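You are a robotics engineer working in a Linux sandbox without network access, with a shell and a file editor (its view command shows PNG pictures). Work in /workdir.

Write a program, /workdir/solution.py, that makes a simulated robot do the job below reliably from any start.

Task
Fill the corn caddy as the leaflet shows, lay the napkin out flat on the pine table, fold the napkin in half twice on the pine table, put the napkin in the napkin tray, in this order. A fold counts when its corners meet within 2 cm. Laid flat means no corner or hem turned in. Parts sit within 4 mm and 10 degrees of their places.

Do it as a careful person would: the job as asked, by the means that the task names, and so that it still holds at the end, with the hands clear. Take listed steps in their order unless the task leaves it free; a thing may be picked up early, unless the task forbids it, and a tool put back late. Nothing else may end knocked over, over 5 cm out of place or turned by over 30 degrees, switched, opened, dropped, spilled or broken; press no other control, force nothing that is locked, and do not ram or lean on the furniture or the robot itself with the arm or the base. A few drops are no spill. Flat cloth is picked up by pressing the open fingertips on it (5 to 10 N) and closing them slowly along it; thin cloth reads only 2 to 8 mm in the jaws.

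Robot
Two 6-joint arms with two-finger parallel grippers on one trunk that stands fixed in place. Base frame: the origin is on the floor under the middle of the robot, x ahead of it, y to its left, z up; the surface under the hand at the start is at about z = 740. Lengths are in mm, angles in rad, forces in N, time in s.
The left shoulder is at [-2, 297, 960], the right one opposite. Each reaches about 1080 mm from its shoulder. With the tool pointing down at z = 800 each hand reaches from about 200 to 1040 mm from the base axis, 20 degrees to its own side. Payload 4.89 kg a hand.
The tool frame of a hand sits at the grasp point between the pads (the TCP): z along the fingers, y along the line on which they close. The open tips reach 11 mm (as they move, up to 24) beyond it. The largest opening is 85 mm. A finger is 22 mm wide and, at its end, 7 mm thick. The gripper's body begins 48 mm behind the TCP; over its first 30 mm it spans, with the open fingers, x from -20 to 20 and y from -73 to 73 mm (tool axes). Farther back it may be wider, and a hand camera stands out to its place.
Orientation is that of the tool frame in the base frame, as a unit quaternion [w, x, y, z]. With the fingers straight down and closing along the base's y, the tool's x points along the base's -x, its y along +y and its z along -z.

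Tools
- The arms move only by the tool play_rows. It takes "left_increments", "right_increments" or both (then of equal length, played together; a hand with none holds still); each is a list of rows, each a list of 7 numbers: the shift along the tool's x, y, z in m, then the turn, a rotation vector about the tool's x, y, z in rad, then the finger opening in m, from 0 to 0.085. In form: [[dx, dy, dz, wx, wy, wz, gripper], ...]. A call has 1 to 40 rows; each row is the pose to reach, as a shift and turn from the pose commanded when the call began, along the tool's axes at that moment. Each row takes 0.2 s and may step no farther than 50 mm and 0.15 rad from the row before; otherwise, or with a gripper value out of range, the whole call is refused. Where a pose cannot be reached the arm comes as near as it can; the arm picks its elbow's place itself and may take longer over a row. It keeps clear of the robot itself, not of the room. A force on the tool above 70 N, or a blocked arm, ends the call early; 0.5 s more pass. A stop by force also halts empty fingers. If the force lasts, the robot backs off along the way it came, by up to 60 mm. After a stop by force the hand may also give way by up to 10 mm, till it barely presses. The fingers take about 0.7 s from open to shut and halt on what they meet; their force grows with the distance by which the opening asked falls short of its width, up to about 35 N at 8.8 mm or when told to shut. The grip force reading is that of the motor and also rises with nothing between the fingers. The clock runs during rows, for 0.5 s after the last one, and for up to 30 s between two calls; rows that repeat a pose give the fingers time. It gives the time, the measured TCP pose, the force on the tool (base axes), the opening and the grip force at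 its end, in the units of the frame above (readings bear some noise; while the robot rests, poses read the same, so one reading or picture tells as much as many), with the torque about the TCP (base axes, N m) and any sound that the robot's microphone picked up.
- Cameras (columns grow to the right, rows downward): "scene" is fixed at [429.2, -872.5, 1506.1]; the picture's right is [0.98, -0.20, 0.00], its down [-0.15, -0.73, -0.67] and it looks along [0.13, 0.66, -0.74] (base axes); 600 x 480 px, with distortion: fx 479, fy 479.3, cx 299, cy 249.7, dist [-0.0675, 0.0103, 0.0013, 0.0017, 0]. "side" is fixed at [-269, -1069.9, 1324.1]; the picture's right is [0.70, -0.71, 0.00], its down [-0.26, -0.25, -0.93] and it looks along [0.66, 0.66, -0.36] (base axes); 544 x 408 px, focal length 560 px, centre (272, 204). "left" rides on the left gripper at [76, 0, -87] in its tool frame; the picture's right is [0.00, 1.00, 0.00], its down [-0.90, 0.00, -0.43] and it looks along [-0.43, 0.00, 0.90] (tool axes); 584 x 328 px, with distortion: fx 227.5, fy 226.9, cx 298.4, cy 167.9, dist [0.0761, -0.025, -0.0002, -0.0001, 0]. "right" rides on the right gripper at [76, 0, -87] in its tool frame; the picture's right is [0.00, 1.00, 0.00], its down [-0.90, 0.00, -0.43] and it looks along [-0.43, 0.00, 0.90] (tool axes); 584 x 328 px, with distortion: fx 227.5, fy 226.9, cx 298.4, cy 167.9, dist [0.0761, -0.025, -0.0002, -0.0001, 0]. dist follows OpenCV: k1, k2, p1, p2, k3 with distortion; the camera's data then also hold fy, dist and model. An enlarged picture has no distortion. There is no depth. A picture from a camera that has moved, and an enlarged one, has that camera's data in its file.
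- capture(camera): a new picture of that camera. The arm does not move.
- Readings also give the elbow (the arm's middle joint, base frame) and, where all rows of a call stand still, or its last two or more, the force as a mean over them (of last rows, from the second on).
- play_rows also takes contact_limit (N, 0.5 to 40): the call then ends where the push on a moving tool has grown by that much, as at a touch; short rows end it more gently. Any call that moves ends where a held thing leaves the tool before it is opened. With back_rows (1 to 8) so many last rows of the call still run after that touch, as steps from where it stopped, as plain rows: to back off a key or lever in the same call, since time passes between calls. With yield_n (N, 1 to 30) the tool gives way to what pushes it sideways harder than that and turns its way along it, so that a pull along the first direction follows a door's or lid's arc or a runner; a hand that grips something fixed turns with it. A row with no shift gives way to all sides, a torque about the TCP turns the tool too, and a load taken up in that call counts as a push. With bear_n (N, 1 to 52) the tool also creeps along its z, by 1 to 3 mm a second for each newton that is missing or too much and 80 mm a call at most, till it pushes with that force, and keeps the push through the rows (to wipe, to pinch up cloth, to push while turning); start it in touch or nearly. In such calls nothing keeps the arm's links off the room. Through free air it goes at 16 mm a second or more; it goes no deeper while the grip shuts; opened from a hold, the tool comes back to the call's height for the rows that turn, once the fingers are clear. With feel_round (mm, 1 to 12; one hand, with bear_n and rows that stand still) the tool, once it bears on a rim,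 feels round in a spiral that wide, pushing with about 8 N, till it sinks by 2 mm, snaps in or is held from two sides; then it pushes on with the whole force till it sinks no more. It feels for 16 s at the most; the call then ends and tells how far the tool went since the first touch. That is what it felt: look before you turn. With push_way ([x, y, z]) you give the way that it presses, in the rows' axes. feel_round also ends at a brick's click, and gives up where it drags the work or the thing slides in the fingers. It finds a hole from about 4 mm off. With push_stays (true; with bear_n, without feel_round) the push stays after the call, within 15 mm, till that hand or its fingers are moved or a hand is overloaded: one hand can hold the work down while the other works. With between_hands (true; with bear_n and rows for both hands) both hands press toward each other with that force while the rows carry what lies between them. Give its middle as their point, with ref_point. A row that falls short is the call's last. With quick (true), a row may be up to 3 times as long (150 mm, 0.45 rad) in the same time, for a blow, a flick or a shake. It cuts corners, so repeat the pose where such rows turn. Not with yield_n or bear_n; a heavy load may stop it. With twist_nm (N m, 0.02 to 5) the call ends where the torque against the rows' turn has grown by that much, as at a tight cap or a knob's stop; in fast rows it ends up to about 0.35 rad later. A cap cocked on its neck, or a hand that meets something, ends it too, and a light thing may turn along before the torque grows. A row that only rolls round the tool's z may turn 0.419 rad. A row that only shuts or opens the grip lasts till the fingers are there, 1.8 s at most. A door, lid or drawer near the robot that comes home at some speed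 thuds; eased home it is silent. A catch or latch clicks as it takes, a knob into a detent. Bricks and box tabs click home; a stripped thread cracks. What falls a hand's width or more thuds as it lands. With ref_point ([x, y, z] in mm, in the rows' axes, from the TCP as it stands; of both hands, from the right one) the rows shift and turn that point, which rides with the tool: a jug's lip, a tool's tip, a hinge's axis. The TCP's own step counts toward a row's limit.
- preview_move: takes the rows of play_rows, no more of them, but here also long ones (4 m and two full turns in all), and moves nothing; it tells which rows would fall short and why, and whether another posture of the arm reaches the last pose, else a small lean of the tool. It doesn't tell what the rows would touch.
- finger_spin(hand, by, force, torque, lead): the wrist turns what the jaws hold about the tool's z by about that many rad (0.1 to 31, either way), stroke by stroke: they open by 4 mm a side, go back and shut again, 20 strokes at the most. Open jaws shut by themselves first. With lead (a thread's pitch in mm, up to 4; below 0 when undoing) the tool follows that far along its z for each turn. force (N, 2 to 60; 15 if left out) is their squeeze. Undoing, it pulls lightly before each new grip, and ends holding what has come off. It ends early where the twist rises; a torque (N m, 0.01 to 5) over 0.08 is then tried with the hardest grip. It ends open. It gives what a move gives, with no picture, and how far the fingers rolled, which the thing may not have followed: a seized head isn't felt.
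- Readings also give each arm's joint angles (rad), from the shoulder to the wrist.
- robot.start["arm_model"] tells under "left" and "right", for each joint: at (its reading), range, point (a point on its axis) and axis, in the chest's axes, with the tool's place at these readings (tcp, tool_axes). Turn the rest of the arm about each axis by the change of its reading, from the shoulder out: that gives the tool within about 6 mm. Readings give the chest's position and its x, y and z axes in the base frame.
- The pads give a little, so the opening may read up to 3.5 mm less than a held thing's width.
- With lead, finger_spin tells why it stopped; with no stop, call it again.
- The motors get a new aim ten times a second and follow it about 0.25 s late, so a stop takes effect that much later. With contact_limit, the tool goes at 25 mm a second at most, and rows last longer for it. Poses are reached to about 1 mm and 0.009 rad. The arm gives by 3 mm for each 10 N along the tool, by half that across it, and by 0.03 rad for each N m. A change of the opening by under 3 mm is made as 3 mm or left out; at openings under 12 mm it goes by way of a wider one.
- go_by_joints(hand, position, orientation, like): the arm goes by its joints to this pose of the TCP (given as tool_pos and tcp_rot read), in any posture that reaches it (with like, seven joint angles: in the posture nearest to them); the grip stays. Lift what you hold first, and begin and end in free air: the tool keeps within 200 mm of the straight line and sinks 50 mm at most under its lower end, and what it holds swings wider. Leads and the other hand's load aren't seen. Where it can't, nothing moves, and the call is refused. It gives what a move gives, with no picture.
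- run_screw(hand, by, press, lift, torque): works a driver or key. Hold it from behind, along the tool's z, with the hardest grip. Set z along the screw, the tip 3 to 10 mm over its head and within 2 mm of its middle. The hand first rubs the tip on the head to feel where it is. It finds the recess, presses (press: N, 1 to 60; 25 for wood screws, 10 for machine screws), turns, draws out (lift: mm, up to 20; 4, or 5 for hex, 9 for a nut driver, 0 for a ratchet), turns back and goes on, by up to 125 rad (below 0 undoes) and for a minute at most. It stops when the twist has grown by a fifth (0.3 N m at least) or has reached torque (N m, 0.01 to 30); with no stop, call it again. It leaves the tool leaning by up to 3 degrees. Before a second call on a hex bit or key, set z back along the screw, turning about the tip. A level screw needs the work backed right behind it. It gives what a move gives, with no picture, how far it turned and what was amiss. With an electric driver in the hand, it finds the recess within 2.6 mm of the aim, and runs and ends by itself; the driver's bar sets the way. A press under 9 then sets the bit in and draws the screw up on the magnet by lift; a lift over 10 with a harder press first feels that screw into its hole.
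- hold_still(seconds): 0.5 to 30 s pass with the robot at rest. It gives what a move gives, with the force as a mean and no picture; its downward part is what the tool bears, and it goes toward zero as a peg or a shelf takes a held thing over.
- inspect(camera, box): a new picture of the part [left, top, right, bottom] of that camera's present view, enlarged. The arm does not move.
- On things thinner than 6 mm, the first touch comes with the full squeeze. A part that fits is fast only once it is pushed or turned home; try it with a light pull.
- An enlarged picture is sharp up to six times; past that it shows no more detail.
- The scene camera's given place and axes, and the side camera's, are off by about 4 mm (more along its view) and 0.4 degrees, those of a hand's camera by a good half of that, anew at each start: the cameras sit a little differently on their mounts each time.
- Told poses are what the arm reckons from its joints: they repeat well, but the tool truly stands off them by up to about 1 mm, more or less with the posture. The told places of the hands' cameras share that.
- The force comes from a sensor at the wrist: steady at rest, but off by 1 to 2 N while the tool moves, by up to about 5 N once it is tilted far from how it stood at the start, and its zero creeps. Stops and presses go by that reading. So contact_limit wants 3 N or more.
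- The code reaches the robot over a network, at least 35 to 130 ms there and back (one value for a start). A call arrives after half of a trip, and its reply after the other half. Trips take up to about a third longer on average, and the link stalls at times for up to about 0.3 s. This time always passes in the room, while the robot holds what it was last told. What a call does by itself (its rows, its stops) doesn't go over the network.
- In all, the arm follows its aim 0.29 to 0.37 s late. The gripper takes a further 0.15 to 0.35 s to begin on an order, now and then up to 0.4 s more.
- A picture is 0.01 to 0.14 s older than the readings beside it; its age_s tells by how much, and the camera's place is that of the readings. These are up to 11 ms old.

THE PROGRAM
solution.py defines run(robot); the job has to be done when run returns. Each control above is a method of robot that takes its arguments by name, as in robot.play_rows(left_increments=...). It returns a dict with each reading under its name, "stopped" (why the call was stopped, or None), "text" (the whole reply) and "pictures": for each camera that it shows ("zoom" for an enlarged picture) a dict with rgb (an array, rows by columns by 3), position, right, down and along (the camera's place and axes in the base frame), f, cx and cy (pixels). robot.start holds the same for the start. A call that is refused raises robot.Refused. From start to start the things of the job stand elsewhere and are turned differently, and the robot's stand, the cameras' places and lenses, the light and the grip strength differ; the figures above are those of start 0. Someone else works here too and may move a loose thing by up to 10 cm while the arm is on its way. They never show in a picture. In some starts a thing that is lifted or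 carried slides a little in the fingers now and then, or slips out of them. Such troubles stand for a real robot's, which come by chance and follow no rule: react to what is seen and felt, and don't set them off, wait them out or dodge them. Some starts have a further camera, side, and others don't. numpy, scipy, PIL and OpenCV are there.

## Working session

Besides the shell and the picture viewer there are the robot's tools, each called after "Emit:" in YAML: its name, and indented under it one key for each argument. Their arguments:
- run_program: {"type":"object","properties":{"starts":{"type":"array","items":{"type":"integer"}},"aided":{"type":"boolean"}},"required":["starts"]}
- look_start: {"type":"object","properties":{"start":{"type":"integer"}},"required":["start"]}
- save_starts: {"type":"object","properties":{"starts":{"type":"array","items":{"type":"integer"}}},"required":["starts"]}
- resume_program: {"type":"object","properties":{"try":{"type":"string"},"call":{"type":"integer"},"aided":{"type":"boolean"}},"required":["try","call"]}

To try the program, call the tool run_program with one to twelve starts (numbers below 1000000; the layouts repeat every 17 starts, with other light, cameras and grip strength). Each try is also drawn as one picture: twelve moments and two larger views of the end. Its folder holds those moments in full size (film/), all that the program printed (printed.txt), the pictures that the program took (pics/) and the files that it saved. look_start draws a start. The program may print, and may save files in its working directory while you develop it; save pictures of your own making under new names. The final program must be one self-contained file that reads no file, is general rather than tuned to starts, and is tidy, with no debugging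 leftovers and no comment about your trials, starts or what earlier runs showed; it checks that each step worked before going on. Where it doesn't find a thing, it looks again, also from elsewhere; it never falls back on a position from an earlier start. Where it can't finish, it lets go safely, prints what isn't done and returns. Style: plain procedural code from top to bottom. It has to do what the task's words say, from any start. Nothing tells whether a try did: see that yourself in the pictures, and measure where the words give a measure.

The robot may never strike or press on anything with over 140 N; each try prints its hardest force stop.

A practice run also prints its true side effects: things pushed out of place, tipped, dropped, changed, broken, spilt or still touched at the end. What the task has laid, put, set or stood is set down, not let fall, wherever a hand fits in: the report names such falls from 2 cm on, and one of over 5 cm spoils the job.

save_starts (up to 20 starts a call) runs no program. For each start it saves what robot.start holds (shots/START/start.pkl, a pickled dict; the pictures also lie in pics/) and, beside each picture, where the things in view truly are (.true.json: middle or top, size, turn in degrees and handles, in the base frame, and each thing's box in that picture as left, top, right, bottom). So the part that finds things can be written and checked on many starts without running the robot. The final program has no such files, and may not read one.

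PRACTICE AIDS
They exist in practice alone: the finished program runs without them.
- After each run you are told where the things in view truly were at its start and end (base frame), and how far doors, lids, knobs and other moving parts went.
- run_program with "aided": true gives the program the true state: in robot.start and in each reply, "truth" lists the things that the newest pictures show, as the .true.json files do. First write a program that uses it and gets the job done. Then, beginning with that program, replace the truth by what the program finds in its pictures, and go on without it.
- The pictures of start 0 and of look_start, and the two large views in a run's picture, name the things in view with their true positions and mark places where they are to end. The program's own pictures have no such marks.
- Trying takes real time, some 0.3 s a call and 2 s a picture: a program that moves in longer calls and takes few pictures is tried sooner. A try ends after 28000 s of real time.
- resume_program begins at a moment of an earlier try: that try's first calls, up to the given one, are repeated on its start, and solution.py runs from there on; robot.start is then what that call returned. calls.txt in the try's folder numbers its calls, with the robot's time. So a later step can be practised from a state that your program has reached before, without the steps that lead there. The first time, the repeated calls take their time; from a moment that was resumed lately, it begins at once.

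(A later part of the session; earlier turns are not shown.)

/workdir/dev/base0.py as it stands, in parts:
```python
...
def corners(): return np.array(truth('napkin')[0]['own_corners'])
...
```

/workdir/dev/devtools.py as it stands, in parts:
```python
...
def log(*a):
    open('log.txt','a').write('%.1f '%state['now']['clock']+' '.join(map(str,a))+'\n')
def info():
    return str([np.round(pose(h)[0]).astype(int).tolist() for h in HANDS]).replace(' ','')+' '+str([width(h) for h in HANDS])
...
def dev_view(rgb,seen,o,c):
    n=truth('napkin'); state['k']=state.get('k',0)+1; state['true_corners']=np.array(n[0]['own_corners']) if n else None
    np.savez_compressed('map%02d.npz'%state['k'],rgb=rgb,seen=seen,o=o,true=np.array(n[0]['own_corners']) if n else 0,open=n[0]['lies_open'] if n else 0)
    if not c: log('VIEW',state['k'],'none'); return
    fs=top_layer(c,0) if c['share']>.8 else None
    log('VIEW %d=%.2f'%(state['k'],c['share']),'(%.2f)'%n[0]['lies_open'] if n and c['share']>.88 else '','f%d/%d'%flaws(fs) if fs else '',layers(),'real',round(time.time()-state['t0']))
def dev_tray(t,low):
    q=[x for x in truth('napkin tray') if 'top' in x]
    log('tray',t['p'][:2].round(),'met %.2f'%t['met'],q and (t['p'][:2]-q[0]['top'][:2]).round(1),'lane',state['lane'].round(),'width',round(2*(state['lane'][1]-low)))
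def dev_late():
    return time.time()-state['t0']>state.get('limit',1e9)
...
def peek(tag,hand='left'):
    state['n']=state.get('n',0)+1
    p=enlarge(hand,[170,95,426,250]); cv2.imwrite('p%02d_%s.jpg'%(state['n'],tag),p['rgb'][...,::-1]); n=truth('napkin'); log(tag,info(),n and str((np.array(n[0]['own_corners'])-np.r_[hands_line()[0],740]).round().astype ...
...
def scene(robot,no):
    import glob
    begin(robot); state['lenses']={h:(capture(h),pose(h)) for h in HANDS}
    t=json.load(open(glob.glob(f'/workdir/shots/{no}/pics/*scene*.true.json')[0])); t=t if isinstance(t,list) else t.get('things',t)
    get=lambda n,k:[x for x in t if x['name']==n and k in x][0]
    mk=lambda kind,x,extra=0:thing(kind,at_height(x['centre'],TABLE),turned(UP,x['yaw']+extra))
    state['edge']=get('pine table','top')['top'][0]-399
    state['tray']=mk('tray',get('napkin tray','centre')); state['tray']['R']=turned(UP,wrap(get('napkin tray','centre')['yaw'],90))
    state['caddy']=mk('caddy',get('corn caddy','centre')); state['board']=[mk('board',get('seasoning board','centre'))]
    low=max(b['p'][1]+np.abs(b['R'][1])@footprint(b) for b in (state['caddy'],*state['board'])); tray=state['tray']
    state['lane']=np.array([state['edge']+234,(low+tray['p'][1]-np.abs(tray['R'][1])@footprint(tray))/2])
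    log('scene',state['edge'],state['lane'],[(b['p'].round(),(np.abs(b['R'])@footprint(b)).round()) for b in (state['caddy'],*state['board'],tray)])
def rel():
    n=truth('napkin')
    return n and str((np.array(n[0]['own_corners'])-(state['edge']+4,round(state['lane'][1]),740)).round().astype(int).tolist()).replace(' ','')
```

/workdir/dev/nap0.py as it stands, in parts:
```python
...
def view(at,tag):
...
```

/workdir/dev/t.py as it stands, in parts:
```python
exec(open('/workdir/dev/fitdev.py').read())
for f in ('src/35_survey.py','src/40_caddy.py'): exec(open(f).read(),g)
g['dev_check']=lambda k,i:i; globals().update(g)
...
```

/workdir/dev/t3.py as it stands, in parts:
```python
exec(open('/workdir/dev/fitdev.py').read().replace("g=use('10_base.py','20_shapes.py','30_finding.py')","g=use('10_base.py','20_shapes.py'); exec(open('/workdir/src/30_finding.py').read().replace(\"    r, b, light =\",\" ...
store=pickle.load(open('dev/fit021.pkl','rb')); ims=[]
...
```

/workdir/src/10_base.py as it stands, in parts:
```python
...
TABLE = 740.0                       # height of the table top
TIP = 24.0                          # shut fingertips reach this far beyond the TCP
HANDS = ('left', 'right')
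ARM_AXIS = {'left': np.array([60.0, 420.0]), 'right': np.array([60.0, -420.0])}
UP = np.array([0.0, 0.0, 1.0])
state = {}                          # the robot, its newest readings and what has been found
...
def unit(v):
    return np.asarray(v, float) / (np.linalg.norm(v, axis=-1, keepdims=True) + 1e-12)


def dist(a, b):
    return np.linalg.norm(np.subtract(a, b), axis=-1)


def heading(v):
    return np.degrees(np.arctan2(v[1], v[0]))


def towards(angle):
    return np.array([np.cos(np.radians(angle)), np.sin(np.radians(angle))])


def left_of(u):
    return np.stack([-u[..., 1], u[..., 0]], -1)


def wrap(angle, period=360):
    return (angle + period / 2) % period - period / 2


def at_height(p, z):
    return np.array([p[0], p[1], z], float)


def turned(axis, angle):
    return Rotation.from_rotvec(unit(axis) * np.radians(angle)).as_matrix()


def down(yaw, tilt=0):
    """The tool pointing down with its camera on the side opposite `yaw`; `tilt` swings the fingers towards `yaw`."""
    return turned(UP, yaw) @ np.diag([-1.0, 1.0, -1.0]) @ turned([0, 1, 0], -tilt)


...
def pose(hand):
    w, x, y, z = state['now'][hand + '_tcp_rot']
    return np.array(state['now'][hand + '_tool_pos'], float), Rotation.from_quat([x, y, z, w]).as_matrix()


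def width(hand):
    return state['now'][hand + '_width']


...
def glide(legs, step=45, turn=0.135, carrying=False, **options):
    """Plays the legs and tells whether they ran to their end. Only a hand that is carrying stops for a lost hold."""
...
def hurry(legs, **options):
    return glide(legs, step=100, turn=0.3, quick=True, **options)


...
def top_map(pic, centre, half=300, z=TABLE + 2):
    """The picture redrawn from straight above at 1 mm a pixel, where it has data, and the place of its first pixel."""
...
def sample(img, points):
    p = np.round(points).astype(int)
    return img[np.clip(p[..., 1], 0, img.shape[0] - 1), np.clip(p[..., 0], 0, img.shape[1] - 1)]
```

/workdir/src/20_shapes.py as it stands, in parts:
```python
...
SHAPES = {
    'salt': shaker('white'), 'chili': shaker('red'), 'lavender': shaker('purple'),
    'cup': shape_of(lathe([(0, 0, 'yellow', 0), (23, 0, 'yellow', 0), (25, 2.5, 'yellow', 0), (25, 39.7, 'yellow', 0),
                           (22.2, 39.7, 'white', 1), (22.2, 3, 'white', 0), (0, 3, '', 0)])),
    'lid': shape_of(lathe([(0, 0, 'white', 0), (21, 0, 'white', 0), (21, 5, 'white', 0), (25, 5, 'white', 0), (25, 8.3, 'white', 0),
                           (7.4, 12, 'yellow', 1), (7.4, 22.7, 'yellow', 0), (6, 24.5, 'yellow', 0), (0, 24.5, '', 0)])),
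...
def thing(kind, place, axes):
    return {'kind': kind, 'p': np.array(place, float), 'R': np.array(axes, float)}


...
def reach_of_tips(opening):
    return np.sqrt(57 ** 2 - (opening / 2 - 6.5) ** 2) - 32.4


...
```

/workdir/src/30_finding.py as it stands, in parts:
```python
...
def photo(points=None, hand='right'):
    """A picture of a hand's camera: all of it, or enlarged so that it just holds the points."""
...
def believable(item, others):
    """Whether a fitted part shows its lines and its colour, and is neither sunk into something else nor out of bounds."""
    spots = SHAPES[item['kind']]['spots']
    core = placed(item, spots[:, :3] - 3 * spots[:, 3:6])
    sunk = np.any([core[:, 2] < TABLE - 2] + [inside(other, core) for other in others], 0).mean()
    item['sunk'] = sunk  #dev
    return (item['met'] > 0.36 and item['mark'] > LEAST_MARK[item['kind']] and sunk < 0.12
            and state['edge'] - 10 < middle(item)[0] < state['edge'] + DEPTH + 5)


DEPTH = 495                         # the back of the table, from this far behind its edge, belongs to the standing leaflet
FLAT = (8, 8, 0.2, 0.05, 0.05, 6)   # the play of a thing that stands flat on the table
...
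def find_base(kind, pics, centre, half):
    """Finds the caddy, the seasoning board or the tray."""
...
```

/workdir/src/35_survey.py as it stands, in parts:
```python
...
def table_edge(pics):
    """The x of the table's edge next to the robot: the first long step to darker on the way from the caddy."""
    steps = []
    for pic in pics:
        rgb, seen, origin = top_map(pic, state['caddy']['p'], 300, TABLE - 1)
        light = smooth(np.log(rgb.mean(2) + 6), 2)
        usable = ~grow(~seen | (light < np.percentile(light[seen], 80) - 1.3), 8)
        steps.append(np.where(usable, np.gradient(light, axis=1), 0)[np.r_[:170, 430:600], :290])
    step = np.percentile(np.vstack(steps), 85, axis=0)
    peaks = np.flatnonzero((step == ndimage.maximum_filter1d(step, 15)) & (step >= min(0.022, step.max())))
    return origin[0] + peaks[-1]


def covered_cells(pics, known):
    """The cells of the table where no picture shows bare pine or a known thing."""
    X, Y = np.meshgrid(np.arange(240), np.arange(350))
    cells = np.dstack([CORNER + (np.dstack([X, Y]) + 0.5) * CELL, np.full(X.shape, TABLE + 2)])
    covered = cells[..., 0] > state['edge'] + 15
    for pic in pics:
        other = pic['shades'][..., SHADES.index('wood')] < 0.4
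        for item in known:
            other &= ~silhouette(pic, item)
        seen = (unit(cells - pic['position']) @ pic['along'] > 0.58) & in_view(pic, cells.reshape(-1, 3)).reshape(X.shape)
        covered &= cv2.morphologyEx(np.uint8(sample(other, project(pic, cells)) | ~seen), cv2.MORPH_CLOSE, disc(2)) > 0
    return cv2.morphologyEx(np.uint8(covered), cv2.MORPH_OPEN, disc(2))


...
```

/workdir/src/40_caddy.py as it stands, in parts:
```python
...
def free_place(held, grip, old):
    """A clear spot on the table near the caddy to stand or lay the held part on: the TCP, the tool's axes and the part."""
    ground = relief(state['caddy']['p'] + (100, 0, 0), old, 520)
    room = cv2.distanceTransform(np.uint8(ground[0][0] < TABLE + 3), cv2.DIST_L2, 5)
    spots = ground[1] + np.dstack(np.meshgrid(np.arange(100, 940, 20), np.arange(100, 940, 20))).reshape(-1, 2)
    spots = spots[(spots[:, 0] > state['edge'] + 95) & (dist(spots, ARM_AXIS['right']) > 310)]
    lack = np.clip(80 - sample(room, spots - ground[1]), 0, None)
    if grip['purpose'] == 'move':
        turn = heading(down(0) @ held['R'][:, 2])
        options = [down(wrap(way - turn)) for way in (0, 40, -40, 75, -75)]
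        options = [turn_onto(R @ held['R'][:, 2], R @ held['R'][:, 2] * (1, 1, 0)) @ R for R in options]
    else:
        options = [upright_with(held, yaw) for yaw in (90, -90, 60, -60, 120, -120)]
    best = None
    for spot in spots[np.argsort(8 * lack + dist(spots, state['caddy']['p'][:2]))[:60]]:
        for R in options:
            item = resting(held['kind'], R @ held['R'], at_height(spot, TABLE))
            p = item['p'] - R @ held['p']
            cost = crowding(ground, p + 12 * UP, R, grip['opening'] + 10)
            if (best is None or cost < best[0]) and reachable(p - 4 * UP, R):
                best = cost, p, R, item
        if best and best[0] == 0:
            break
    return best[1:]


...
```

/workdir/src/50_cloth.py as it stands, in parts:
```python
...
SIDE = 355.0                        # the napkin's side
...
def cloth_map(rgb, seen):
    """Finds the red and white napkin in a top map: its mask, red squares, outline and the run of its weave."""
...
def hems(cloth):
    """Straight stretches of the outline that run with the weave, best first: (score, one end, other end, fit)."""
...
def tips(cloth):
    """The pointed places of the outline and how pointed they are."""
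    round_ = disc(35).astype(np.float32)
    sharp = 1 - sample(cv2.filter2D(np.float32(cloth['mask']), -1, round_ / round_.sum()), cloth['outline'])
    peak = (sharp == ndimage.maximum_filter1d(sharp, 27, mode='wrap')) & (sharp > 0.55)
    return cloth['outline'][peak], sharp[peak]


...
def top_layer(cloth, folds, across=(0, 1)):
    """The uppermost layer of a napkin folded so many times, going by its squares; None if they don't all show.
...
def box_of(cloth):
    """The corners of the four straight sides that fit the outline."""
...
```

```bash
cd /workdir && python3 - <<'E'
import re
def sub(f,a,b,n=1):
    s=open(f).read(); assert s.count(a)>=1,(f,a); open(f,'w').write(s.replace(a,b))
sub('src/30_finding.py',"state['edge'] - 10 <","state['edge'] - 14 <")
sub('src/30_finding.py',"DEPTH = 495 ","DEPTH = 491 ")
sub('src/35_survey.py',"state['edge'] + 15","state['edge'] + 11")
sub('src/35_survey.py',"return origin[0] + peaks[-1]","return origin[0] + peaks[-1] + 4")
sub('src/40_caddy.py',"state['edge'] + 95","state['edge'] + 91")
sub('dev/devtools.py',"['top'][0]-399","['top'][0]-395")
sub('dev/devtools.py',"state['edge']+234","state['edge']+230")
sub('dev/devtools.py',"state['edge']+4,","state['edge'],")
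E
cat > src/60_napkin.py <<'E'


# ---------------------------------------------------------------- looking for the tray and the napkin

def aside(hand, z):
    """A pose beside the lane that keeps this hand out of the other one's way."""
    side = 1 if hand == 'left' else -1
    return at_height(state['lane'] + (-30, side * 310), z), down(-side * 70), 85


def look_down(hand, at, back):
    """Holds a hand's camera high over the table, `back` from `at` towards its own side."""
    side, other = 1 if hand == 'left' else -1, HANDS[hand == 'left']
    spot = min(at[0], state['edge'] + 336), min(at[1] + side * (back - 76), 450)
    hurry([{other: aside(other, 1000), hand: (at_height(spot, 1153), down(-side * 90), 85)}, {hand: ()}])


def square_round(centre, half, z=TABLE):
    return at_height(centre, z) + half * np.array([(1, 1, 0), (-1, 1, 0), (-1, -1, 0), (1, -1, 0)])


def footprint(base):
    return SHAPES[base['kind']]['pieces'][0]['half'] * (1, 1, 0) + (5, 5, 0) * np.array(base['kind'] == 'tray')


def find_tray():
    """Looks for the tray, first where it was last seen, and lays out the lane: the clear strip between it and the caddy."""
    last = [state['tray']['p'][:2]] if 'tray' in state else []
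    for spot in last + [state['lane'] + shift for shift in ((-50, 300), (-50, 100), (-50, 480), (100, 300))]:
        look_down('left', spot, 100)
        tray = find_base('tray', [photo(None, 'left')], spot, 330)
        if tray:
            look_down('left', tray['p'], 60)
            tray = find_base('tray', [photo(square_round(tray['p'], 165), 'left')], tray['p'], 120)
        if tray:
            state['tray'] = thing('tray', at_height(tray['p'], TABLE), turned(UP, wrap(heading(tray['R'][:, 0]), 90)))
            low = max(base['p'][1] + np.abs(base['R'][1]) @ footprint(base) for base in (state['caddy'], *state['board']))
            state['lane'][1] = (low + tray['p'][1] - np.abs(tray['R'][1]) @ footprint(tray)) / 2
            dev_tray(tray, low)  #dev
            return True
    return False


def beside(base, points):
    """How far the points lie outside the outline of the caddy, the board or the tray."""
    return (np.abs((points - base['p'][:2]) @ base['R'][:2, :2]) - footprint(base)[:2]).max(-1)


def clearance(points):
    return np.min([beside(base, points) for base in (state['caddy'], state['tray'], *state['board'])], 0)


def room_at(points):
    """How much bare table there is round each of the points."""
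    return np.minimum(points[..., 0] - state['edge'] + 4, clearance(points))


def look_at_napkin(at, back=128, z=TABLE + 2):
    """Maps the napkin from above, with its uppermost layer taken to be at height `z`."""
    hand = HANDS[int(at[1] < state['lane'][1] + 150)]
    look_down(hand, at, back)
    rgb, seen, origin = top_map(photo(square_round(at, 100 + back), hand), at, 300, z)
    cloth = cloth_map(rgb, seen)
    if cloth:
        cloth['origin'] = origin
    dev_view(rgb, seen, origin, cloth)  #dev
    return cloth


def find_napkin():
    """Looks for the napkin in the lane and then beside it, and once more if it was not all in view."""
    for shift in ((0, 0), (-40, 320), (0, -320), (110, 0), (0, 560)):
        cloth = look_at_napkin(state['lane'] + shift)
        if cloth and cloth['cut']:
            cloth = look_at_napkin(cloth['middle'] + cloth['origin']) or cloth
        if cloth:
            return cloth
    return None


# ---------------------------------------------------------------- holding the napkin

ON_TABLE = TABLE + TIP + 5          # TCP height with the fingertips just above the cloth
PLATFORM = 150                      # the front of the robot's own stand
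OVERHANG = 16                       # so much of the napkin sticks out over the table's edge without drooping
SCOOP = 32                          # the lean of the fingers when one of them reaches under it


def abreast(centre, facing, span, z, opening=None, rows=1, tilt=0):
    """A leg with the fingertips of both hands on a line through `centre` that lies across `facing`."""
    across = towards(facing + 90)
    leg = {'rows': rows}
    for hand, side in zip(HANDS, (1, -1)):
        R = turned([*across, 0], -tilt) @ down(facing - side * 90)
        leg[hand] = (at_height(centre + side * across * span / 2, z - TIP) - TIP * R[:, 2], R, opening)
    return leg


def at_rest(rows=1):
    return {'left': (), 'right': (), 'rows': rows}


def line_of(left, right):
    return (left + right) / 2, wrap(heading(left - right) - 90), dist(left, right)


def hands_line():
    return line_of(*[(p + TIP * R[:, 2])[:2] for p, R in map(pose, HANDS)])


def hands_for(p, q):
    """The two points as (left, right) for two hands at once, or None where the arms or the fingers have no room for that."""
    options = []
    for left, right in ((p, q), (q, p)):
        facing = line_of(left, right)[1]
        reach = max(dist(left, ARM_AXIS['left']), dist(right, ARM_AXIS['right']))
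        wrists = left + 100 * unit((60, 290) - left), right + 100 * unit((60, -290) - right)
        room = min(dist(a, b) for a in (left, wrists[0]) for b in (right, wrists[1]))
        if -93 <= facing <= 112 and reach < 885 and room > 128 and room_at(np.array([p, q])).min() > 13:
            options.append((abs(facing) + reach / 10, left, right))
    return min(options, key=lambda option: option[0])[1:] if options else None


def holding(hand):
    return 0.6 < width(hand) < 20


def closing(opening):
    """The openings, row by row, by which the fingers shut slowly."""
    return [*np.linspace(opening, 13, int((opening - 13) / 3.3) + 1), 0, 0, 0]


def press_shut(hands, force, resting=()):
    """Presses the open fingertips on the cloth and draws them slowly together; `resting` hands only press."""
    legs = [{**{h: () for h in resting}, **{h: (pose(h)[0] + pose(h)[1][:, 0] * 0.4 * (-1) ** k, None, gap) for h in hands}}
            for k, gap in enumerate(closing(max(state['opening'][h] for h in hands)))]
    if not glide(legs, bear_n=force):
        glide([{h: (pose(h)[0] + UP, None, 0) for h in hands}])


def come_down(left, right, opening, clear=0, tilt=0):
    """Brings the fingertips to just above two points of the cloth, and tells whether they got there."""
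    centre, facing, span = line_of(left, right)
    goal = abreast(centre, facing, span, ON_TABLE + clear, rows=2, tilt=tilt)
    way = [abreast(centre, facing, max(span, 240), 900, opening), abreast(centre, facing, span, 840, tilt=tilt)]
    if clearance(np.array([left, right])).min() > 24 + opening / 2:
        hurry(way + [goal])
    elif hurry(way + [abreast(centre, facing, span, 802, tilt=tilt)]):
        glide([goal], contact_limit=15)
    if not all(dist(pose(h)[0], goal[h][0]) < 8 for h in HANDS): log('SHORT', info())  #dev
    return all(dist(pose(h)[0], goal[h][0]) < 8 for h in HANDS)


def rise(z=865):
    hurry([{h: (at_height(pose(h)[0], max(pose(h)[0][2], z)),) for h in HANDS}])


def pinch(left, right, opening, force, shifts):
    """Pinches the cloth up at two points; a hand that gets or keeps nothing tries again, wider and shifted."""
    if not come_down(left, right, opening):
        return False
    aims, hands = dict(zip(HANDS, (left, right))), HANDS
    for k in range(4):
        if k:
            aims = {h: aims[h] + shift * (h in hands) for h, shift in zip(HANDS, shifts)}
            glide([{h: (at_height(aims[h], ON_TABLE + 14),) for h in hands}, {**{h: (None, None, opening + 5 * k) for h in hands}, 'rows': 3},
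                   {**{h: (at_height(aims[h], ON_TABLE),) for h in HANDS}, 'rows': 2}])
        press_shut(hands, force + 4 * bool(k))
        log('pinch', k, info())  #dev
        if max(map(width, HANDS)) > 3:
            glide([{**{h: (at_height(aims[h], ON_TABLE + 26),) for h in HANDS}, 'rows': 2}, at_rest(2)])
            log('lifted', info())  #dev
        hands = [h for h in HANDS if width(h) < 1.1]
        if not hands:
            break
    return all(holding(h) for h in HANDS)


def carry(legs, **options):
    return glide(legs, carrying=True, **options) and all(holding(h) for h in HANDS)


def open_and_rise(opening):
    glide([{**{h: (None, None, opening) for h in HANDS}, 'rows': 3}, at_rest()])
    rise()


def let_slide_out(ahead, tilt, opening=22):
    """Opens the leaning hands off the finger that lies under the cloth, and draws that finger out forwards."""
    lean = np.radians(tilt)
    places = {h: pose(h)[0] + np.r_[-np.cos(lean) * ahead, np.sin(lean)] * opening / 2 for h in HANDS}
    glide([{**{h: (places[h], None, opening) for h in HANDS}, 'rows': 3}, at_rest(),
           {**{h: (places[h] + np.r_[ahead * 0.6 * tilt, 4],) for h in HANDS}, 'rows': 3},
           {h: (places[h] + np.r_[ahead * 0.6 * tilt, 95],) for h in HANDS}])


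def lay_down_held():
    """Lays whatever the hands still hold of the napkin down in the lane, and lets go."""
    log('LOST', info())  #dev
    holders, lane = [h for h in HANDS if holding(h)], state['lane']
    lifted = any(pose(h)[0][2] > 850 or clearance(pose(h)[0][:2]) < 10 for h in holders)
    if lifted:
        rise(1000)
    if lifted and len(holders) == 1:
        hand, other = holders[0], HANDS[holders[0] == 'left']
        hurry([{other: aside(other, 1080), hand: (at_height(lane - (130, 0), 1200), down(-90 if hand == 'left' else 90))}])
        glide([{hand: (at_height(lane + (190, 0), 790),)}, {hand: (at_height(lane + (200, 0), ON_TABLE + 2),)}])
    elif lifted:
        span = hands_line()[2]
        glide([abreast(lane - (90, 0), 0, span, 1100), abreast(lane + (150, 0), 0, span, ON_TABLE + 4)])
    elif holders:
        glide([{h: (at_height(pose(h)[0], ON_TABLE + 2),) for h in holders}], contact_limit=6)
    open_and_rise(50)


def slide(left, right, turn, shift, stretch=0):
    """Presses the shut fingertips on two points of the napkin, turns it about the left one and shifts it."""
    _, facing, span = line_of(left, right)
    steps = np.linspace(0, 1, 6 + int(abs(turn) / 12 + dist(shift, 0) / 30))[1:]
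    path = np.array([(left + f * shift, left + f * shift - towards(facing + f * turn + 90) * (span + f * stretch)) for f in steps])
    if not (hands_for(left, right) and clearance(path).min() > 13 and come_down(left, right, 0, 1)):
        return False
    return glide([at_rest(4), *[abreast(*line_of(*points), ON_TABLE + 1) for points in path], at_rest()], turn=0.148, bear_n=6)


def slide_to_edge(outline, left, right, y=None, stretch=0):
    """Slides the napkin till the first side of its outline, given from the left, overhangs the table's edge. Gives the new outline."""
    turn = wrap(90 - heading(outline[0] - outline[1]))
    moved = (outline - left) @ turned(UP, -turn)[:2, :2] + left
    shift = np.array([state['edge'] - OVERHANG - moved[0, 0], 0 if y is None else y - moved[:2, 1].mean()])
    return moved + shift if slide(left, right, turn, shift, stretch) else None


def take_by_faces(y, span, thick=0):
    """Scoops the overhanging side up with one finger of each hand and shuts the other one on it from above."""
    def lower_tip(x, z, lean, rows, opening=85, asked=85):
        sin, cos = towards(90 - lean)
        short = TIP - reach_of_tips(opening)
        centre = np.array([state['edge'] + x + cos * opening / 2 + sin * short, y])
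        return abreast(centre, 0, span, z + TIP + sin * opening / 2 - cos * short, asked, rows, lean)
    low = TABLE - 37 + thick
    hurry([{h: (at_height(pose(h)[0], 815),) for h in HANDS}, lower_tip(-29, TABLE + 50, 12, 2), lower_tip(-29, TABLE + 25, 12, 1)])
    under = glide([lower_tip(-29, low + 25, 19, 2), lower_tip(-12, low, SCOOP, 4), lower_tip(-4, low + 3, SCOOP, 2)])
    peek('under')  #dev
    if under:
        glide([lower_tip(-4, TABLE + 6, SCOOP, 5), lower_tip(-2, TABLE + 7, SCOOP, 1), lower_tip(0, TABLE + 8, SCOOP, 1, 85, 73),
               lower_tip(6, TABLE + 11, SCOOP, 5, 24, 13), lower_tip(7, TABLE + 12, SCOOP, 2, 2, 0), at_rest()])
    peek('faces')  #dev
    return all(holding(h) for h in HANDS)


def room_to_scoop():
    return state['edge'] - PLATFORM > 90


# ---------------------------------------------------------------- laying the napkin flat

FLAP = 46                           # pinches stay this far from a hem, so that they crease no corner


def footing(cloth, point, along, opening):
    """The place near `point` where both open fingertips stand on the cloth, clear of everything else."""
    near = point + np.dstack(np.meshgrid(np.arange(-50, 51, 1.5), np.arange(-50, 51, 1.5))).reshape(-1, 2)
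    half = opening / 2
    feet = near[:, None] + [a * along + b * left_of(along) for a in (-8, 0, 8) for b in (-half - 5, -half, 0, half, half + 5)]
    cover = sample(cloth['mask'], feet).mean(1) - (room_at(feet + cloth['origin']).min(1) < 8)
    return near[np.argmax(cover * 120 - dist(near, point))] + cloth['origin']


def choose_hem(cloth, way):
    """The hands' points at the best hem, its inward direction and whether it is a whole side.

    The hem that trailed when the napkin was last drawn along `way` is preferred: the other one may be turned under.
    """
    best = None
    for score, a, b, straight in hems(cloth) if cloth['share'] > 0.33 else []:
        along = unit(b - a)
        inward = left_of(along)
        score *= 1 + 0.45 * min(way * inward[0], 0) + 0.06 * np.random.rand()
        if score > (best[0] if best else 115):
            points = hands_for(footing(cloth, a + 14 * along + FLAP * inward, along, 40),
                               footing(cloth, b - 14 * along + FLAP * inward, along, 40))
            if points:
                best = score, points, inward, dist(a, b) > 305 and straight > 0.9
    return best and best[1:]


def choose_tips(cloth):
    """The hands' points near two tips of a heap that have all the rest on one side, and the way to that rest."""
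    points, sharp = tips(cloth)
    best = None
    for i in range(len(points)):
        for j in range(i):
            along = unit(points[i] - points[j])
            inward = left_of(along) * np.sign((cloth['middle'] - points[i]) @ left_of(along))
            score = sharp[i] + sharp[j] + ((cloth['outline'] - points[i]) @ inward).min() / 200 + 0.05 * np.random.rand()
            if dist(points[i], points[j]) > 140 and (best is None or score > best[0]):
                pair = hands_for(*[footing(cloth, p + 36 * unit(cloth['middle'] - p), along, 44) for p in points[[i, j]]])
                if pair:
                    best = score, pair, inward, False
    return best and best[1:]


def fetch(cloth):
    """Takes the napkin by one hand, from the table or out of the tray, and drapes it along the lane."""
    depth = cv2.distanceTransform(cloth['mask'], cv2.DIST_L2, 5)
    spots = np.argwhere(depth > min(30, depth.max() - 1))[:, ::-1]
    places = spots + cloth['origin']
    room = np.clip(np.maximum(room_at(places), -beside(state['tray'], places) - 11), 0, 45)
    place = places[np.argmax(8 * room + dist(spots, cloth['middle']) + (spots @ np.random.randn(2)) / 8)]
    hand, other = sorted(HANDS, key=lambda h: dist(place, ARM_AXIS[h]))
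    log('FETCH', hand, place.round())  #dev
    hurry([{other: aside(other, 1050), hand: (at_height(place, 950), down(-90 if hand == 'left' else 90), 52)},
           {hand: (at_height(place, 805),)}])
    glide([{hand: (at_height(place, ON_TABLE - 4),)}], contact_limit=4)
    press_shut([hand], 10)
    glide([{hand: (at_height(place, 1120),)}], carrying=True)
    lay_down_held()


def spread(points, inward, whole_side, heap):
    """Lifts the napkin by two points and drapes it along the lane. Gives the way it was drawn along x, or 0.

    Where the fingers can't reach under the table's edge, a whole near side is drawn back to hang over that edge.
    """
    along = unit(points[0] - points[1])
    way = -1 if whole_side and inward[0] > 0.5 and not room_to_scoop() and np.random.rand() < 0.8 else 1
    if not pinch(*points, 44 if heap else 40, 9, (3 * inward - 4 * along, 3 * inward + 4 * along)):
        lay_down_held()
        return 0
    centre, facing, span = hands_line()
    lane = state['lane']
    top, start = (1095, lane - (186 * way, 0)) if whole_side else (1185, lane - (196, 0))
    over = centre + 90 * inward
    over[0] = np.clip(over[0], lane[0] - 196, lane[0] + 140)
    held = carry([abreast(centre + 20 * inward, facing, span - 5, 830, rows=2), abreast(over, 0.7 * facing, span - 6, 1060),
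                  abreast(start, 0, max(span - 7, 150), top)], step=70, turn=0.22, quick=True)
    if held and not whole_side:
        glide([abreast(start, 0, SIDE - 5, top)], contact_limit=3)
        span = hands_line()[2] - 6
    legs = [abreast(start, 0, span - 4, min(top, 1150) - 25, rows=2)]
    if way < 0:
        end = np.array([state['edge'] - 12, lane[1]])
        legs += [abreast(end + (50, 0), 0, span - 3, 810, tilt=-15), abreast(end, 0, span - 2, ON_TABLE + 9, rows=2, tilt=-20)]
    else:
        end = lane + (144 if heap else 169, 0)
        legs += [abreast(end - (40, 0), 0, span - 3, 818), abreast(end, 0, span - 2, 806, rows=2),
                 abreast(end - (18, 0), 0, span - 2, ON_TABLE + 2, rows=3)]
    if not (held and carry(legs)):
        lay_down_held()
        return 0
    open_and_rise(44)
    return way


def end_hem(cloth, way, inset):
    """The ends, left one first, of a long hem that faces `way` along x, and two points `inset` behind it to press on."""
    for _, a, b, straight in hems(cloth) if cloth['share'] > 0.55 else []:
        inward = left_of(unit(b - a))
        if -way * inward[0] > 0.8 and dist(a, b) > 280 and straight > 0.8:
            ends = np.array([a, b][::-way]) + cloth['origin']
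            lines = [p + inset * inward + np.arange(14, 60, 2)[:, None] * unit(q - p) for p, q in (ends, ends[::-1])]
            return ends, [line[np.argmax(clearance(line) > 16)] for line in lines]
    return None


def turn_over(ends, points):
    """Takes the near hem by its faces, which creases nothing, and lays the napkin down on its other side."""
    def along_lane(x, z, tilt, rows=1):
        return abreast(np.array([state['edge'] + x, state['lane'][1]]), 0, span, z, None, rows, tilt)
    span = min(dist(*ends), SIDE) - 30
    if not (slide_to_edge(ends, *points, state['lane'][1], 4) is not None and take_by_faces(state['lane'][1], span) and
            carry([along_lane(25, 815, 30, 2), along_lane(110, 1030, 12), along_lane(50, 1130, 0)], step=70, quick=True) and
            carry([along_lane(22, 1124, 0, 3), along_lane(345, 822, -24), along_lane(393, 779, -30, 3)])):
        lay_down_held()
        return 0
    let_slide_out(towards(0), 30)
    return 1


def draw_back(cloth):
    """Draws a napkin that hangs over the table's edge back on to the table by its far corners."""
    hem = end_hem(cloth, 1, 12)
    if hem:
        (centre, facing, _), lane = line_of(*hem[1]), state['lane']
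        slide(*hem[1], -facing, np.array([lane[0] + 175 - centre[0], np.clip(lane[1] - centre[1], -30, 30)]), 6)
        rise()


def stroke_out(cloth, sheet):
    """Pushes each turned-up bit of the hem over outwards with the side of the shut fingertips, and smooths it down."""
    rim, short, outline = sheet['rim'].reshape(-1, 2), -sheet['excess'].ravel(), cloth['outline'] + cloth['origin']
    for attempt in range(6):
        place, depth = rim[short.argmax()], short.max() + 1
        if depth < 8:
            break
        short[dist(rim, place) < 45] = 0
        out = unit(place - outline[dist(outline, place).argmin()])
        path = np.array([at_height(place - back * out, ON_TABLE + up) for back, up in
                         ((2 * depth + 22, -1), (1.77 * depth + 8, -1), (depth + 9, 0.35 * depth - 1), (5, 0.2 * depth - 1), (5, -4))])
        hand, other = HANDS if place[1] > state['lane'][1] else HANDS[::-1]
        log('STROKE', place.round(), round(depth), clearance(path[:, :2]).min().round())  #dev
        if clearance(path[:, :2]).min() > 13:
            R = down(wrap(heading(out), 180))
            hurry([{other: aside(other, 1000), hand: (at_height(path[0], 880), R, 0)}, {hand: (path[0] + 20 * UP,)}])
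            glide([{hand: (p,)} for p in path[:-1]], contact_limit=8)
            peek('stroke', hand)  #dev
            glide([{hand: (at_height(pose(hand)[0], path[-1, 2]),)}], contact_limit=4)
            rise()


def flaws(sheet):
    """How far the worst hem, and the worst corner, of the uppermost layer falls short."""
    short = np.clip(-sheet['excess'], 0, None)
    return short[:, 2:-2].max(), (short[:, 0] - np.hypot(short[:, 2], np.roll(short[:, -3], 1))).max()


def lay_flat():
    """Spreads the napkin until it is seen to lie flat, square in the lane. Gives its sheet, or None."""
    way, misses, turns, stroked = 0, 0, 0, False
    for attempt in range(40):
        cloth = find_napkin()
        if cloth and way < 0:
            draw_back(cloth)
            cloth = find_napkin()
        if cloth is None:
            return None
        if dev_late(): return None  #dev
        sheet = top_layer(cloth, 0)
        hem, corner = flaws(sheet) if sheet else (SIDE, SIDE)
        if hem < 9 and corner < 6.5 and cloth['share'] > 0.95 and hands_for(*midline(sheet)):
            return sheet
        if hem < 30 and not stroked:
            stroke_out(cloth, sheet)
            cloth, stroked = None, True
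            continue
        near = room_to_scoop() and turns < 3 and end_hem(cloth, -1, 20)
        choice = near or choose_hem(cloth, way if turns < 3 else 0)
        heap, choice = not choice, choice or choose_tips(cloth)
        log('TURN' if near else 'PASS', choice and not near and (choice[1].round(1), bool(choice[2]), heap))  #dev
        if not choice or misses >= 2:
            fetch(cloth)
            way, misses = 0, 0
        else:
            way = turn_over(*near) if near else spread(*choice, heap)
            misses = 0 if way else misses + 1
        turns, stroked = (turns + 1 if way else 3) if near else 0, False
    return None


# ---------------------------------------------------------------- folding the napkin and putting it away

def midline(sheet):
    """The two points, near one first, at which the flat napkin is pinched for its first fold."""
    near, far = sheet['rim'][[1, 3], 12]
    insets = 15 - np.minimum(sheet['excess'][[1, 3], 12], 0)
    return near + insets[0] * unit(far - near), far - insets[1] * unit(far - near)


def corners_of(cloth):
    """The corners of the folded napkin: near left, near right, far right and far left."""
    box = box_of(cloth) + cloth['origin']
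    near, far = np.split(box[np.argsort(box[:, 0])], 2)
    return np.array([*near[np.argsort(-near[:, 1])], *far[np.argsort(far[:, 1])]])


def within(box, k, onward, backward):
    """The point that lies so far along the two sides of the box from its corner `k`."""
    return box[k] + onward * unit(box[(k + 1) % 4] - box[k]) + backward * unit(box[k - 1] - box[k])


def fold_over(facing, ahead, end, run, taut, bite, lean):
    """With the fold line `bite` deep in the fingers: lifts the napkin clear and draws it down along `ahead` to `end`."""
    centre, was, span = hands_line()
    hang = ON_TABLE + SIDE / 2 - bite
    start, tilt = end - run * ahead, -lean * np.sign(ahead @ towards(facing))
    held = carry([abreast(centre, was, span - 1, 800, rows=2), abreast(centre, was, span - 1, 860, rows=2),
                  abreast(centre, was, taut, hang + 18, rows=2),
                  abreast(start, facing, taut, hang + 18, rows=4), abreast(start, facing, taut, hang + 10, rows=2)])
    if held and carry([abreast(start + 0.3 * run * ahead, facing, taut, hang - 32, rows=3, tilt=0.4 * tilt),
                       abreast(end - 0.3 * run * ahead, facing, taut, 795, tilt=0.85 * tilt),
                       abreast(end - 30 * ahead, facing, taut, 778, rows=2, tilt=tilt),
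                       abreast(end, facing, taut, ON_TABLE + 5, rows=2, tilt=tilt)]):
        let_slide_out(ahead, lean)
    else:
        lay_down_held()


def half_gap(half):
    """How far the upper corners of the halved napkin are from those beneath, going by how the lower layer stands out."""
    rim, excess = half['rim'], half['excess']
    along = unit(rim[2, -1] - rim[2, 0])
    gaps = []
    for skew, end, hem, fold in (((rim[0, 0] - rim[2, -1]) @ along, excess[3, 21], excess[0, 2], excess[2, 22]),
                                 ((rim[2, 0] - rim[0, -1]) @ along, excess[1, 3], excess[0, 22], excess[2, 2])):
        gaps.append(np.hypot(end if end > 3 else max(skew - 3, 0), hem if hem > 3 else 2 * max(fold, 0)))
    log('gap', np.round(gaps), np.round([half['beyond'], flaws(half)[1]]))  #dev
    return max(gaps)


def first_fold(sheet):
    """Folds the flat napkin over the midline that runs away from the robot. Gives its corners if they meet."""
    points = hands_for(*midline(sheet))
    along = unit(points[0] - points[1])
    if not pinch(*points, 42, 12, (-4 * along, 4 * along)):
        return lay_down_held()
    _, facing, span = hands_line()
    fold_over(90 * np.sign(facing), towards(-90), state['lane'] + (-38, -50), 220, span + SIDE - 32 - dist(*points), 17, 30)
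    cloth = look_at_napkin(state['lane'] + (-30, 20), 110, TABLE + 4)
    half = cloth and top_layer(cloth, 1)
    return corners_of(cloth) if half and half_gap(half) < 13 and half['beyond'] < 25 and flaws(half)[1] < 8 else None


def quarter_gap(quarter, mirrored=False):
    """How far apart the four corners of the folded napkin are, going by how the lower layers stand out round the top one."""
    excess = quarter['excess'][[0, 3, 2, 1], ::-1] if mirrored else quarter['excess']
    lengthwise = max(excess[3, 19:22].max(), 0) + 2 * max(excess[1, 3:6].mean() + 1, 0)
    crosswise = max(excess[0, 3:6].max(), 0) + max(excess[2, 19:22].max() + 1, 0)
    log('gap', np.round([excess[3, 19:22].max(), excess[1, 3:6].mean(), excess[0, 3:6].max(), excess[2, 19:22].max(), quarter['beyond'], np.hypot(lengthwise, crosswise)]))  #dev
    return np.hypot(lengthwise, crosswise)


def fold_end_over(box):
    """Takes the near end of the halved napkin by its faces and lays it on the far end. Gives the middle of the result."""
    box = slide_to_edge(box, within(box, 0, 18, 25), within(box, 1, 25, 18))
    if box is None or not take_by_faces(box[:2, 1].mean(), dist(*box[:2]) - 30):
        return lay_down_held()
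    (centre, _, span), (end, facing, _) = hands_line(), line_of(box[3], box[2])
    way = end - 21 * towards(facing) - centre
    up = state['up']
    if not carry([abreast(centre + f * way, f * facing, span + 3, TABLE + TIP + z, None, rows, tilt) for f, z, tilt, rows in
                  ((0.1, 50, 30, 2), (0.43, 145 + up, 10, 4), (0.53, 145 + up, 0, 2), (0.72, 110 + up, -15, 3), (0.87, 63 + up, -25, 3), (1, 15, -30, 3))]):
        return lay_down_held()
    let_slide_out(towards(facing), 30)
    return end - (SIDE / 4, 0)


def fold_by_midline(box):
    """Folds the halved napkin over its short midline, for want of room at the table's edge. Gives the middle of the result.

    The right hand pinches at the folded edge. The left one shuts on the open edge while the right one
    drags the napkin along, so that the table doesn't hold the lower layer back.
    """
    left, right = box[[0, 3]].mean(0), box[[1, 2]].mean(0)
    along, opening = unit(right - left), 51
    if not come_down(left + 19 * along, right - 12 * along, opening):
        return lay_down_held()
    press_shut(['right'], 10, ['left'])
    p, q = pose('left')[0], pose('right')[0]
    glide([at_rest()] + [{'left': (p + at_height(6 * k * along, 0), None, gap), 'right': (q + at_height((6 * k + 3) * along, 0),)}
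                         for k, gap in enumerate([opening] + closing(opening), 1)] + [at_rest()], bear_n=14)
    fold_over(0, towards(180), state['lane'] + (-120, 10), 300, hands_line()[2] - 1, 22, 30)
    return state['lane'] + (-50, 10)


def second_fold(box):
    """Folds the halved napkin again, with the fold towards the robot. Gives its corners if they meet."""
    at = fold_end_over(box) if room_to_scoop() else fold_by_midline(box)
    cloth = at is not None and look_at_napkin(at, 50, TABLE + 7)
    quarter = cloth and top_layer(cloth, 2)
    return corners_of(cloth) if quarter and quarter_gap(quarter) < state['most'] else None


def take_first_fold(box):
    """Turns the folded napkin so that its first fold overhangs the table's edge, and takes that by its faces."""
    box = slide_to_edge(np.roll(box, -1, 0), within(box, 0, 20, 32), within(box, 2, 28, 20))
    return box is not None and take_by_faces(box[1, 1] + 82, 134, 5)


def shove_up_fold(box):
    """Holds the folded napkin down with one finger of each hand while the other shoves its last fold up against it."""
    inward = at_height(left_of(unit(box[1] - box[0])), 0)
    if come_down(within(box, 0, 16, 12), within(box, 1, 12, 16), 36, 4, 6):
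        glide([{h: (pose(h)[0] + inward * (36 - max(gap, 6)) / 2, None, gap) for h in HANDS} for gap in [36] + closing(36)], bear_n=8)
    return all(holding(h) for h in HANDS)


def into_tray(box):
    """Draws the folded napkin in over the tray's rim, which keeps its free edges straight. Tells whether it lies folded there."""
    if not (find_tray() and (take_first_fold(box) if room_to_scoop() else shove_up_fold(box))):
        return lay_down_held()
    centre, was, span = hands_line()
    tray, facing = state['tray']['p'][:2], heading(state['tray']['R'][:, 0])
    way = 1 if dist(tray, ARM_AXIS['left']) < 385 else -1
    ahead = way * towards(facing)

    def over_tray(forward, z, lean, rows):
        return abreast(tray + forward * ahead, facing, span, z, None, rows, -way * lean)
    if not (carry([abreast(centre + (25, 0), was, span, 815, rows=2, tilt=30), abreast(centre + (110, 0), was, span, 975, tilt=15),
                   over_tray(-160, 975, 15, 1), over_tray(-150, 938, 15, 3)]) and
            carry([over_tray(-100, 925, 20, 2), over_tray(-50, 888, 25, 2), over_tray(0, 838, 25, 2),
                   over_tray(45, 800, 20, 2), over_tray(68, ON_TABLE + 15, 20, 2)])):
        return lay_down_held()
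    let_slide_out(ahead, 20, 30)
    cloth = look_at_napkin(tray, 50, TABLE + 13)
    quarter = cloth and top_layer(cloth, 2, -ahead if room_to_scoop() else towards(facing + 90))
    return bool(quarter and quarter_gap(quarter, way > 0) < state['most'] + 4 and
                beside(state['tray'], cloth['outline'] + cloth['origin']).max() < 0)


def put_napkin_away():
    """Lays the napkin flat, folds it twice and puts it in the tray, starting over when a step fails. Gives what is not done."""
    state['lane'] = np.array([state['edge'] + 230, state['caddy']['p'][1] + 320])
    if not find_tray():
        return 'the tray was not found, and the napkin was left alone'
    for attempt in range(6):
        sheet = lay_flat()
        if sheet is None:
            return 'the napkin is not laid flat, folded or put in its tray'
        log('FOLD1')  #dev
        half = first_fold(sheet)
        if half is not None: log('FOLD2')  #dev
        quarter = None if half is None else second_fold(half)
        if quarter is not None: log('TRAY')  #dev
        if quarter is not None and into_tray(quarter):
            return None
    return 'the napkin is not neatly folded in its tray'
E
sed -n 1,20p dev/names.py; grep -n "def find_base" -A32 src/30_finding.py
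```

```text
import ast,sys,builtins
t=ast.parse(open(sys.argv[1] if len(sys.argv)>1 else '/workdir/solution.py').read())
top={}
for n in t.body:
    names=[n.name] if isinstance(n,ast.FunctionDef) else [a.asname or a.name.split('.')[0] for a in n.names] if isinstance(n,(ast.Import,ast.ImportFrom)) else [x.id for x in ast.walk(n) if isinstance(x,ast.Name) and isinstance(x.ctx,ast.Store)]
    for k in names:
        if k in top: print('twice',k)
        top[k]=n
used=set()
for n in t.body:
    loc={x.id for x in ast.walk(n) if isinstance(x,ast.Name) and isinstance(x.ctx,ast.Store)}|{a.arg for x in ast.walk(n) if isinstance(x,ast.arguments) for a in x.args+x.kwonlyargs+[q for q in(x.vararg,x.kwarg) if q]}|{x.name for x in ast.walk(n) if isinstance(x,(ast.FunctionDef,ast.ExceptHandler)) and x is not n}
    for x in ast.walk(n):
        if isinstance(x,ast.Name) and isinstance(x.ctx,ast.Load):
            if x.id not in loc: used.add(x.id)
            if x.id not in loc and x.id not in top and not hasattr(builtins,x.id): print('undefined',x.id,x.lineno)
        if isinstance(n,ast.FunctionDef) and isinstance(x,ast.Call) and isinstance(x.func,ast.Name) and x.func.id in loc and isinstance(top.get(x.func.id),ast.FunctionDef): print('shadowed call',x.func.id,x.lineno)
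print('unused',[k for k in top if k not in used and k!='run'])
178:def find_base(kind, pics, centre, half):
179-    """Finds the caddy, the seasoning board or the tray."""
180-    found = []
181-    for near in patches({'caddy': 'green', 'board': 'brown', 'tray': 'tan'}[kind], pics, centre, half, [TABLE + 8], 170, 3):
182-        rough = search(kind, near, TABLE, [turned(UP, a) for a in range(0, 360, 12)], 32, pics)[0]
183-        for flip in (0, 180):
184-            close = search(kind, rough['p'][:2], TABLE, [turned(UP, flip + a) @ rough['R'] for a in range(-6, 7, 3)], 8, pics)[0]
185-            found.append(rated(fit(close, pics, FLAT, (9, 4, 2)), pics))
186-    best = max(found, key=lambda item: item['merit'], default=None)
187-    return best if best and best['met'] > 0.3 and best['like'] > 0.35 else None
188-
189-
190-def support(point, bases):
191-    """The height of what a thing at this point rests on."""
192-    for base in bases:
193-        half = SHAPES[base['kind']]['pieces'][0]['half']
194-        if (np.abs((at_height(point, TABLE) - base['p']) @ base['R']) < half + 1).all():
195-            return TABLE + half[2] + 0.5
196-    return TABLE
197-
198-
199-def postures_of(tilts, step):
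200-    return [turned(UP, a) @ turned([0, 1, 0], tilt) for tilt in tilts for a in range(0, 360, step if tilt % 180 else 360)]
201-
202-
203-def best_of(rough, pics, known):
204-    found = [rated(fit(item, pics, LOOSE, (7, 4, 2), known), pics, known) for item in rough]
205-    dev_found(rough and rough[0]['kind'], found)  #dev
206-    return max((item for item in found if believable(item, known)), key=lambda item: item['merit'], default=None)
207-
208-
209-def find_part(kind, pics, centre, half, known, guesses=()):
210-    """Finds a loose part among what is not yet accounted for: standing or lying, and failing that askew on something."""
```

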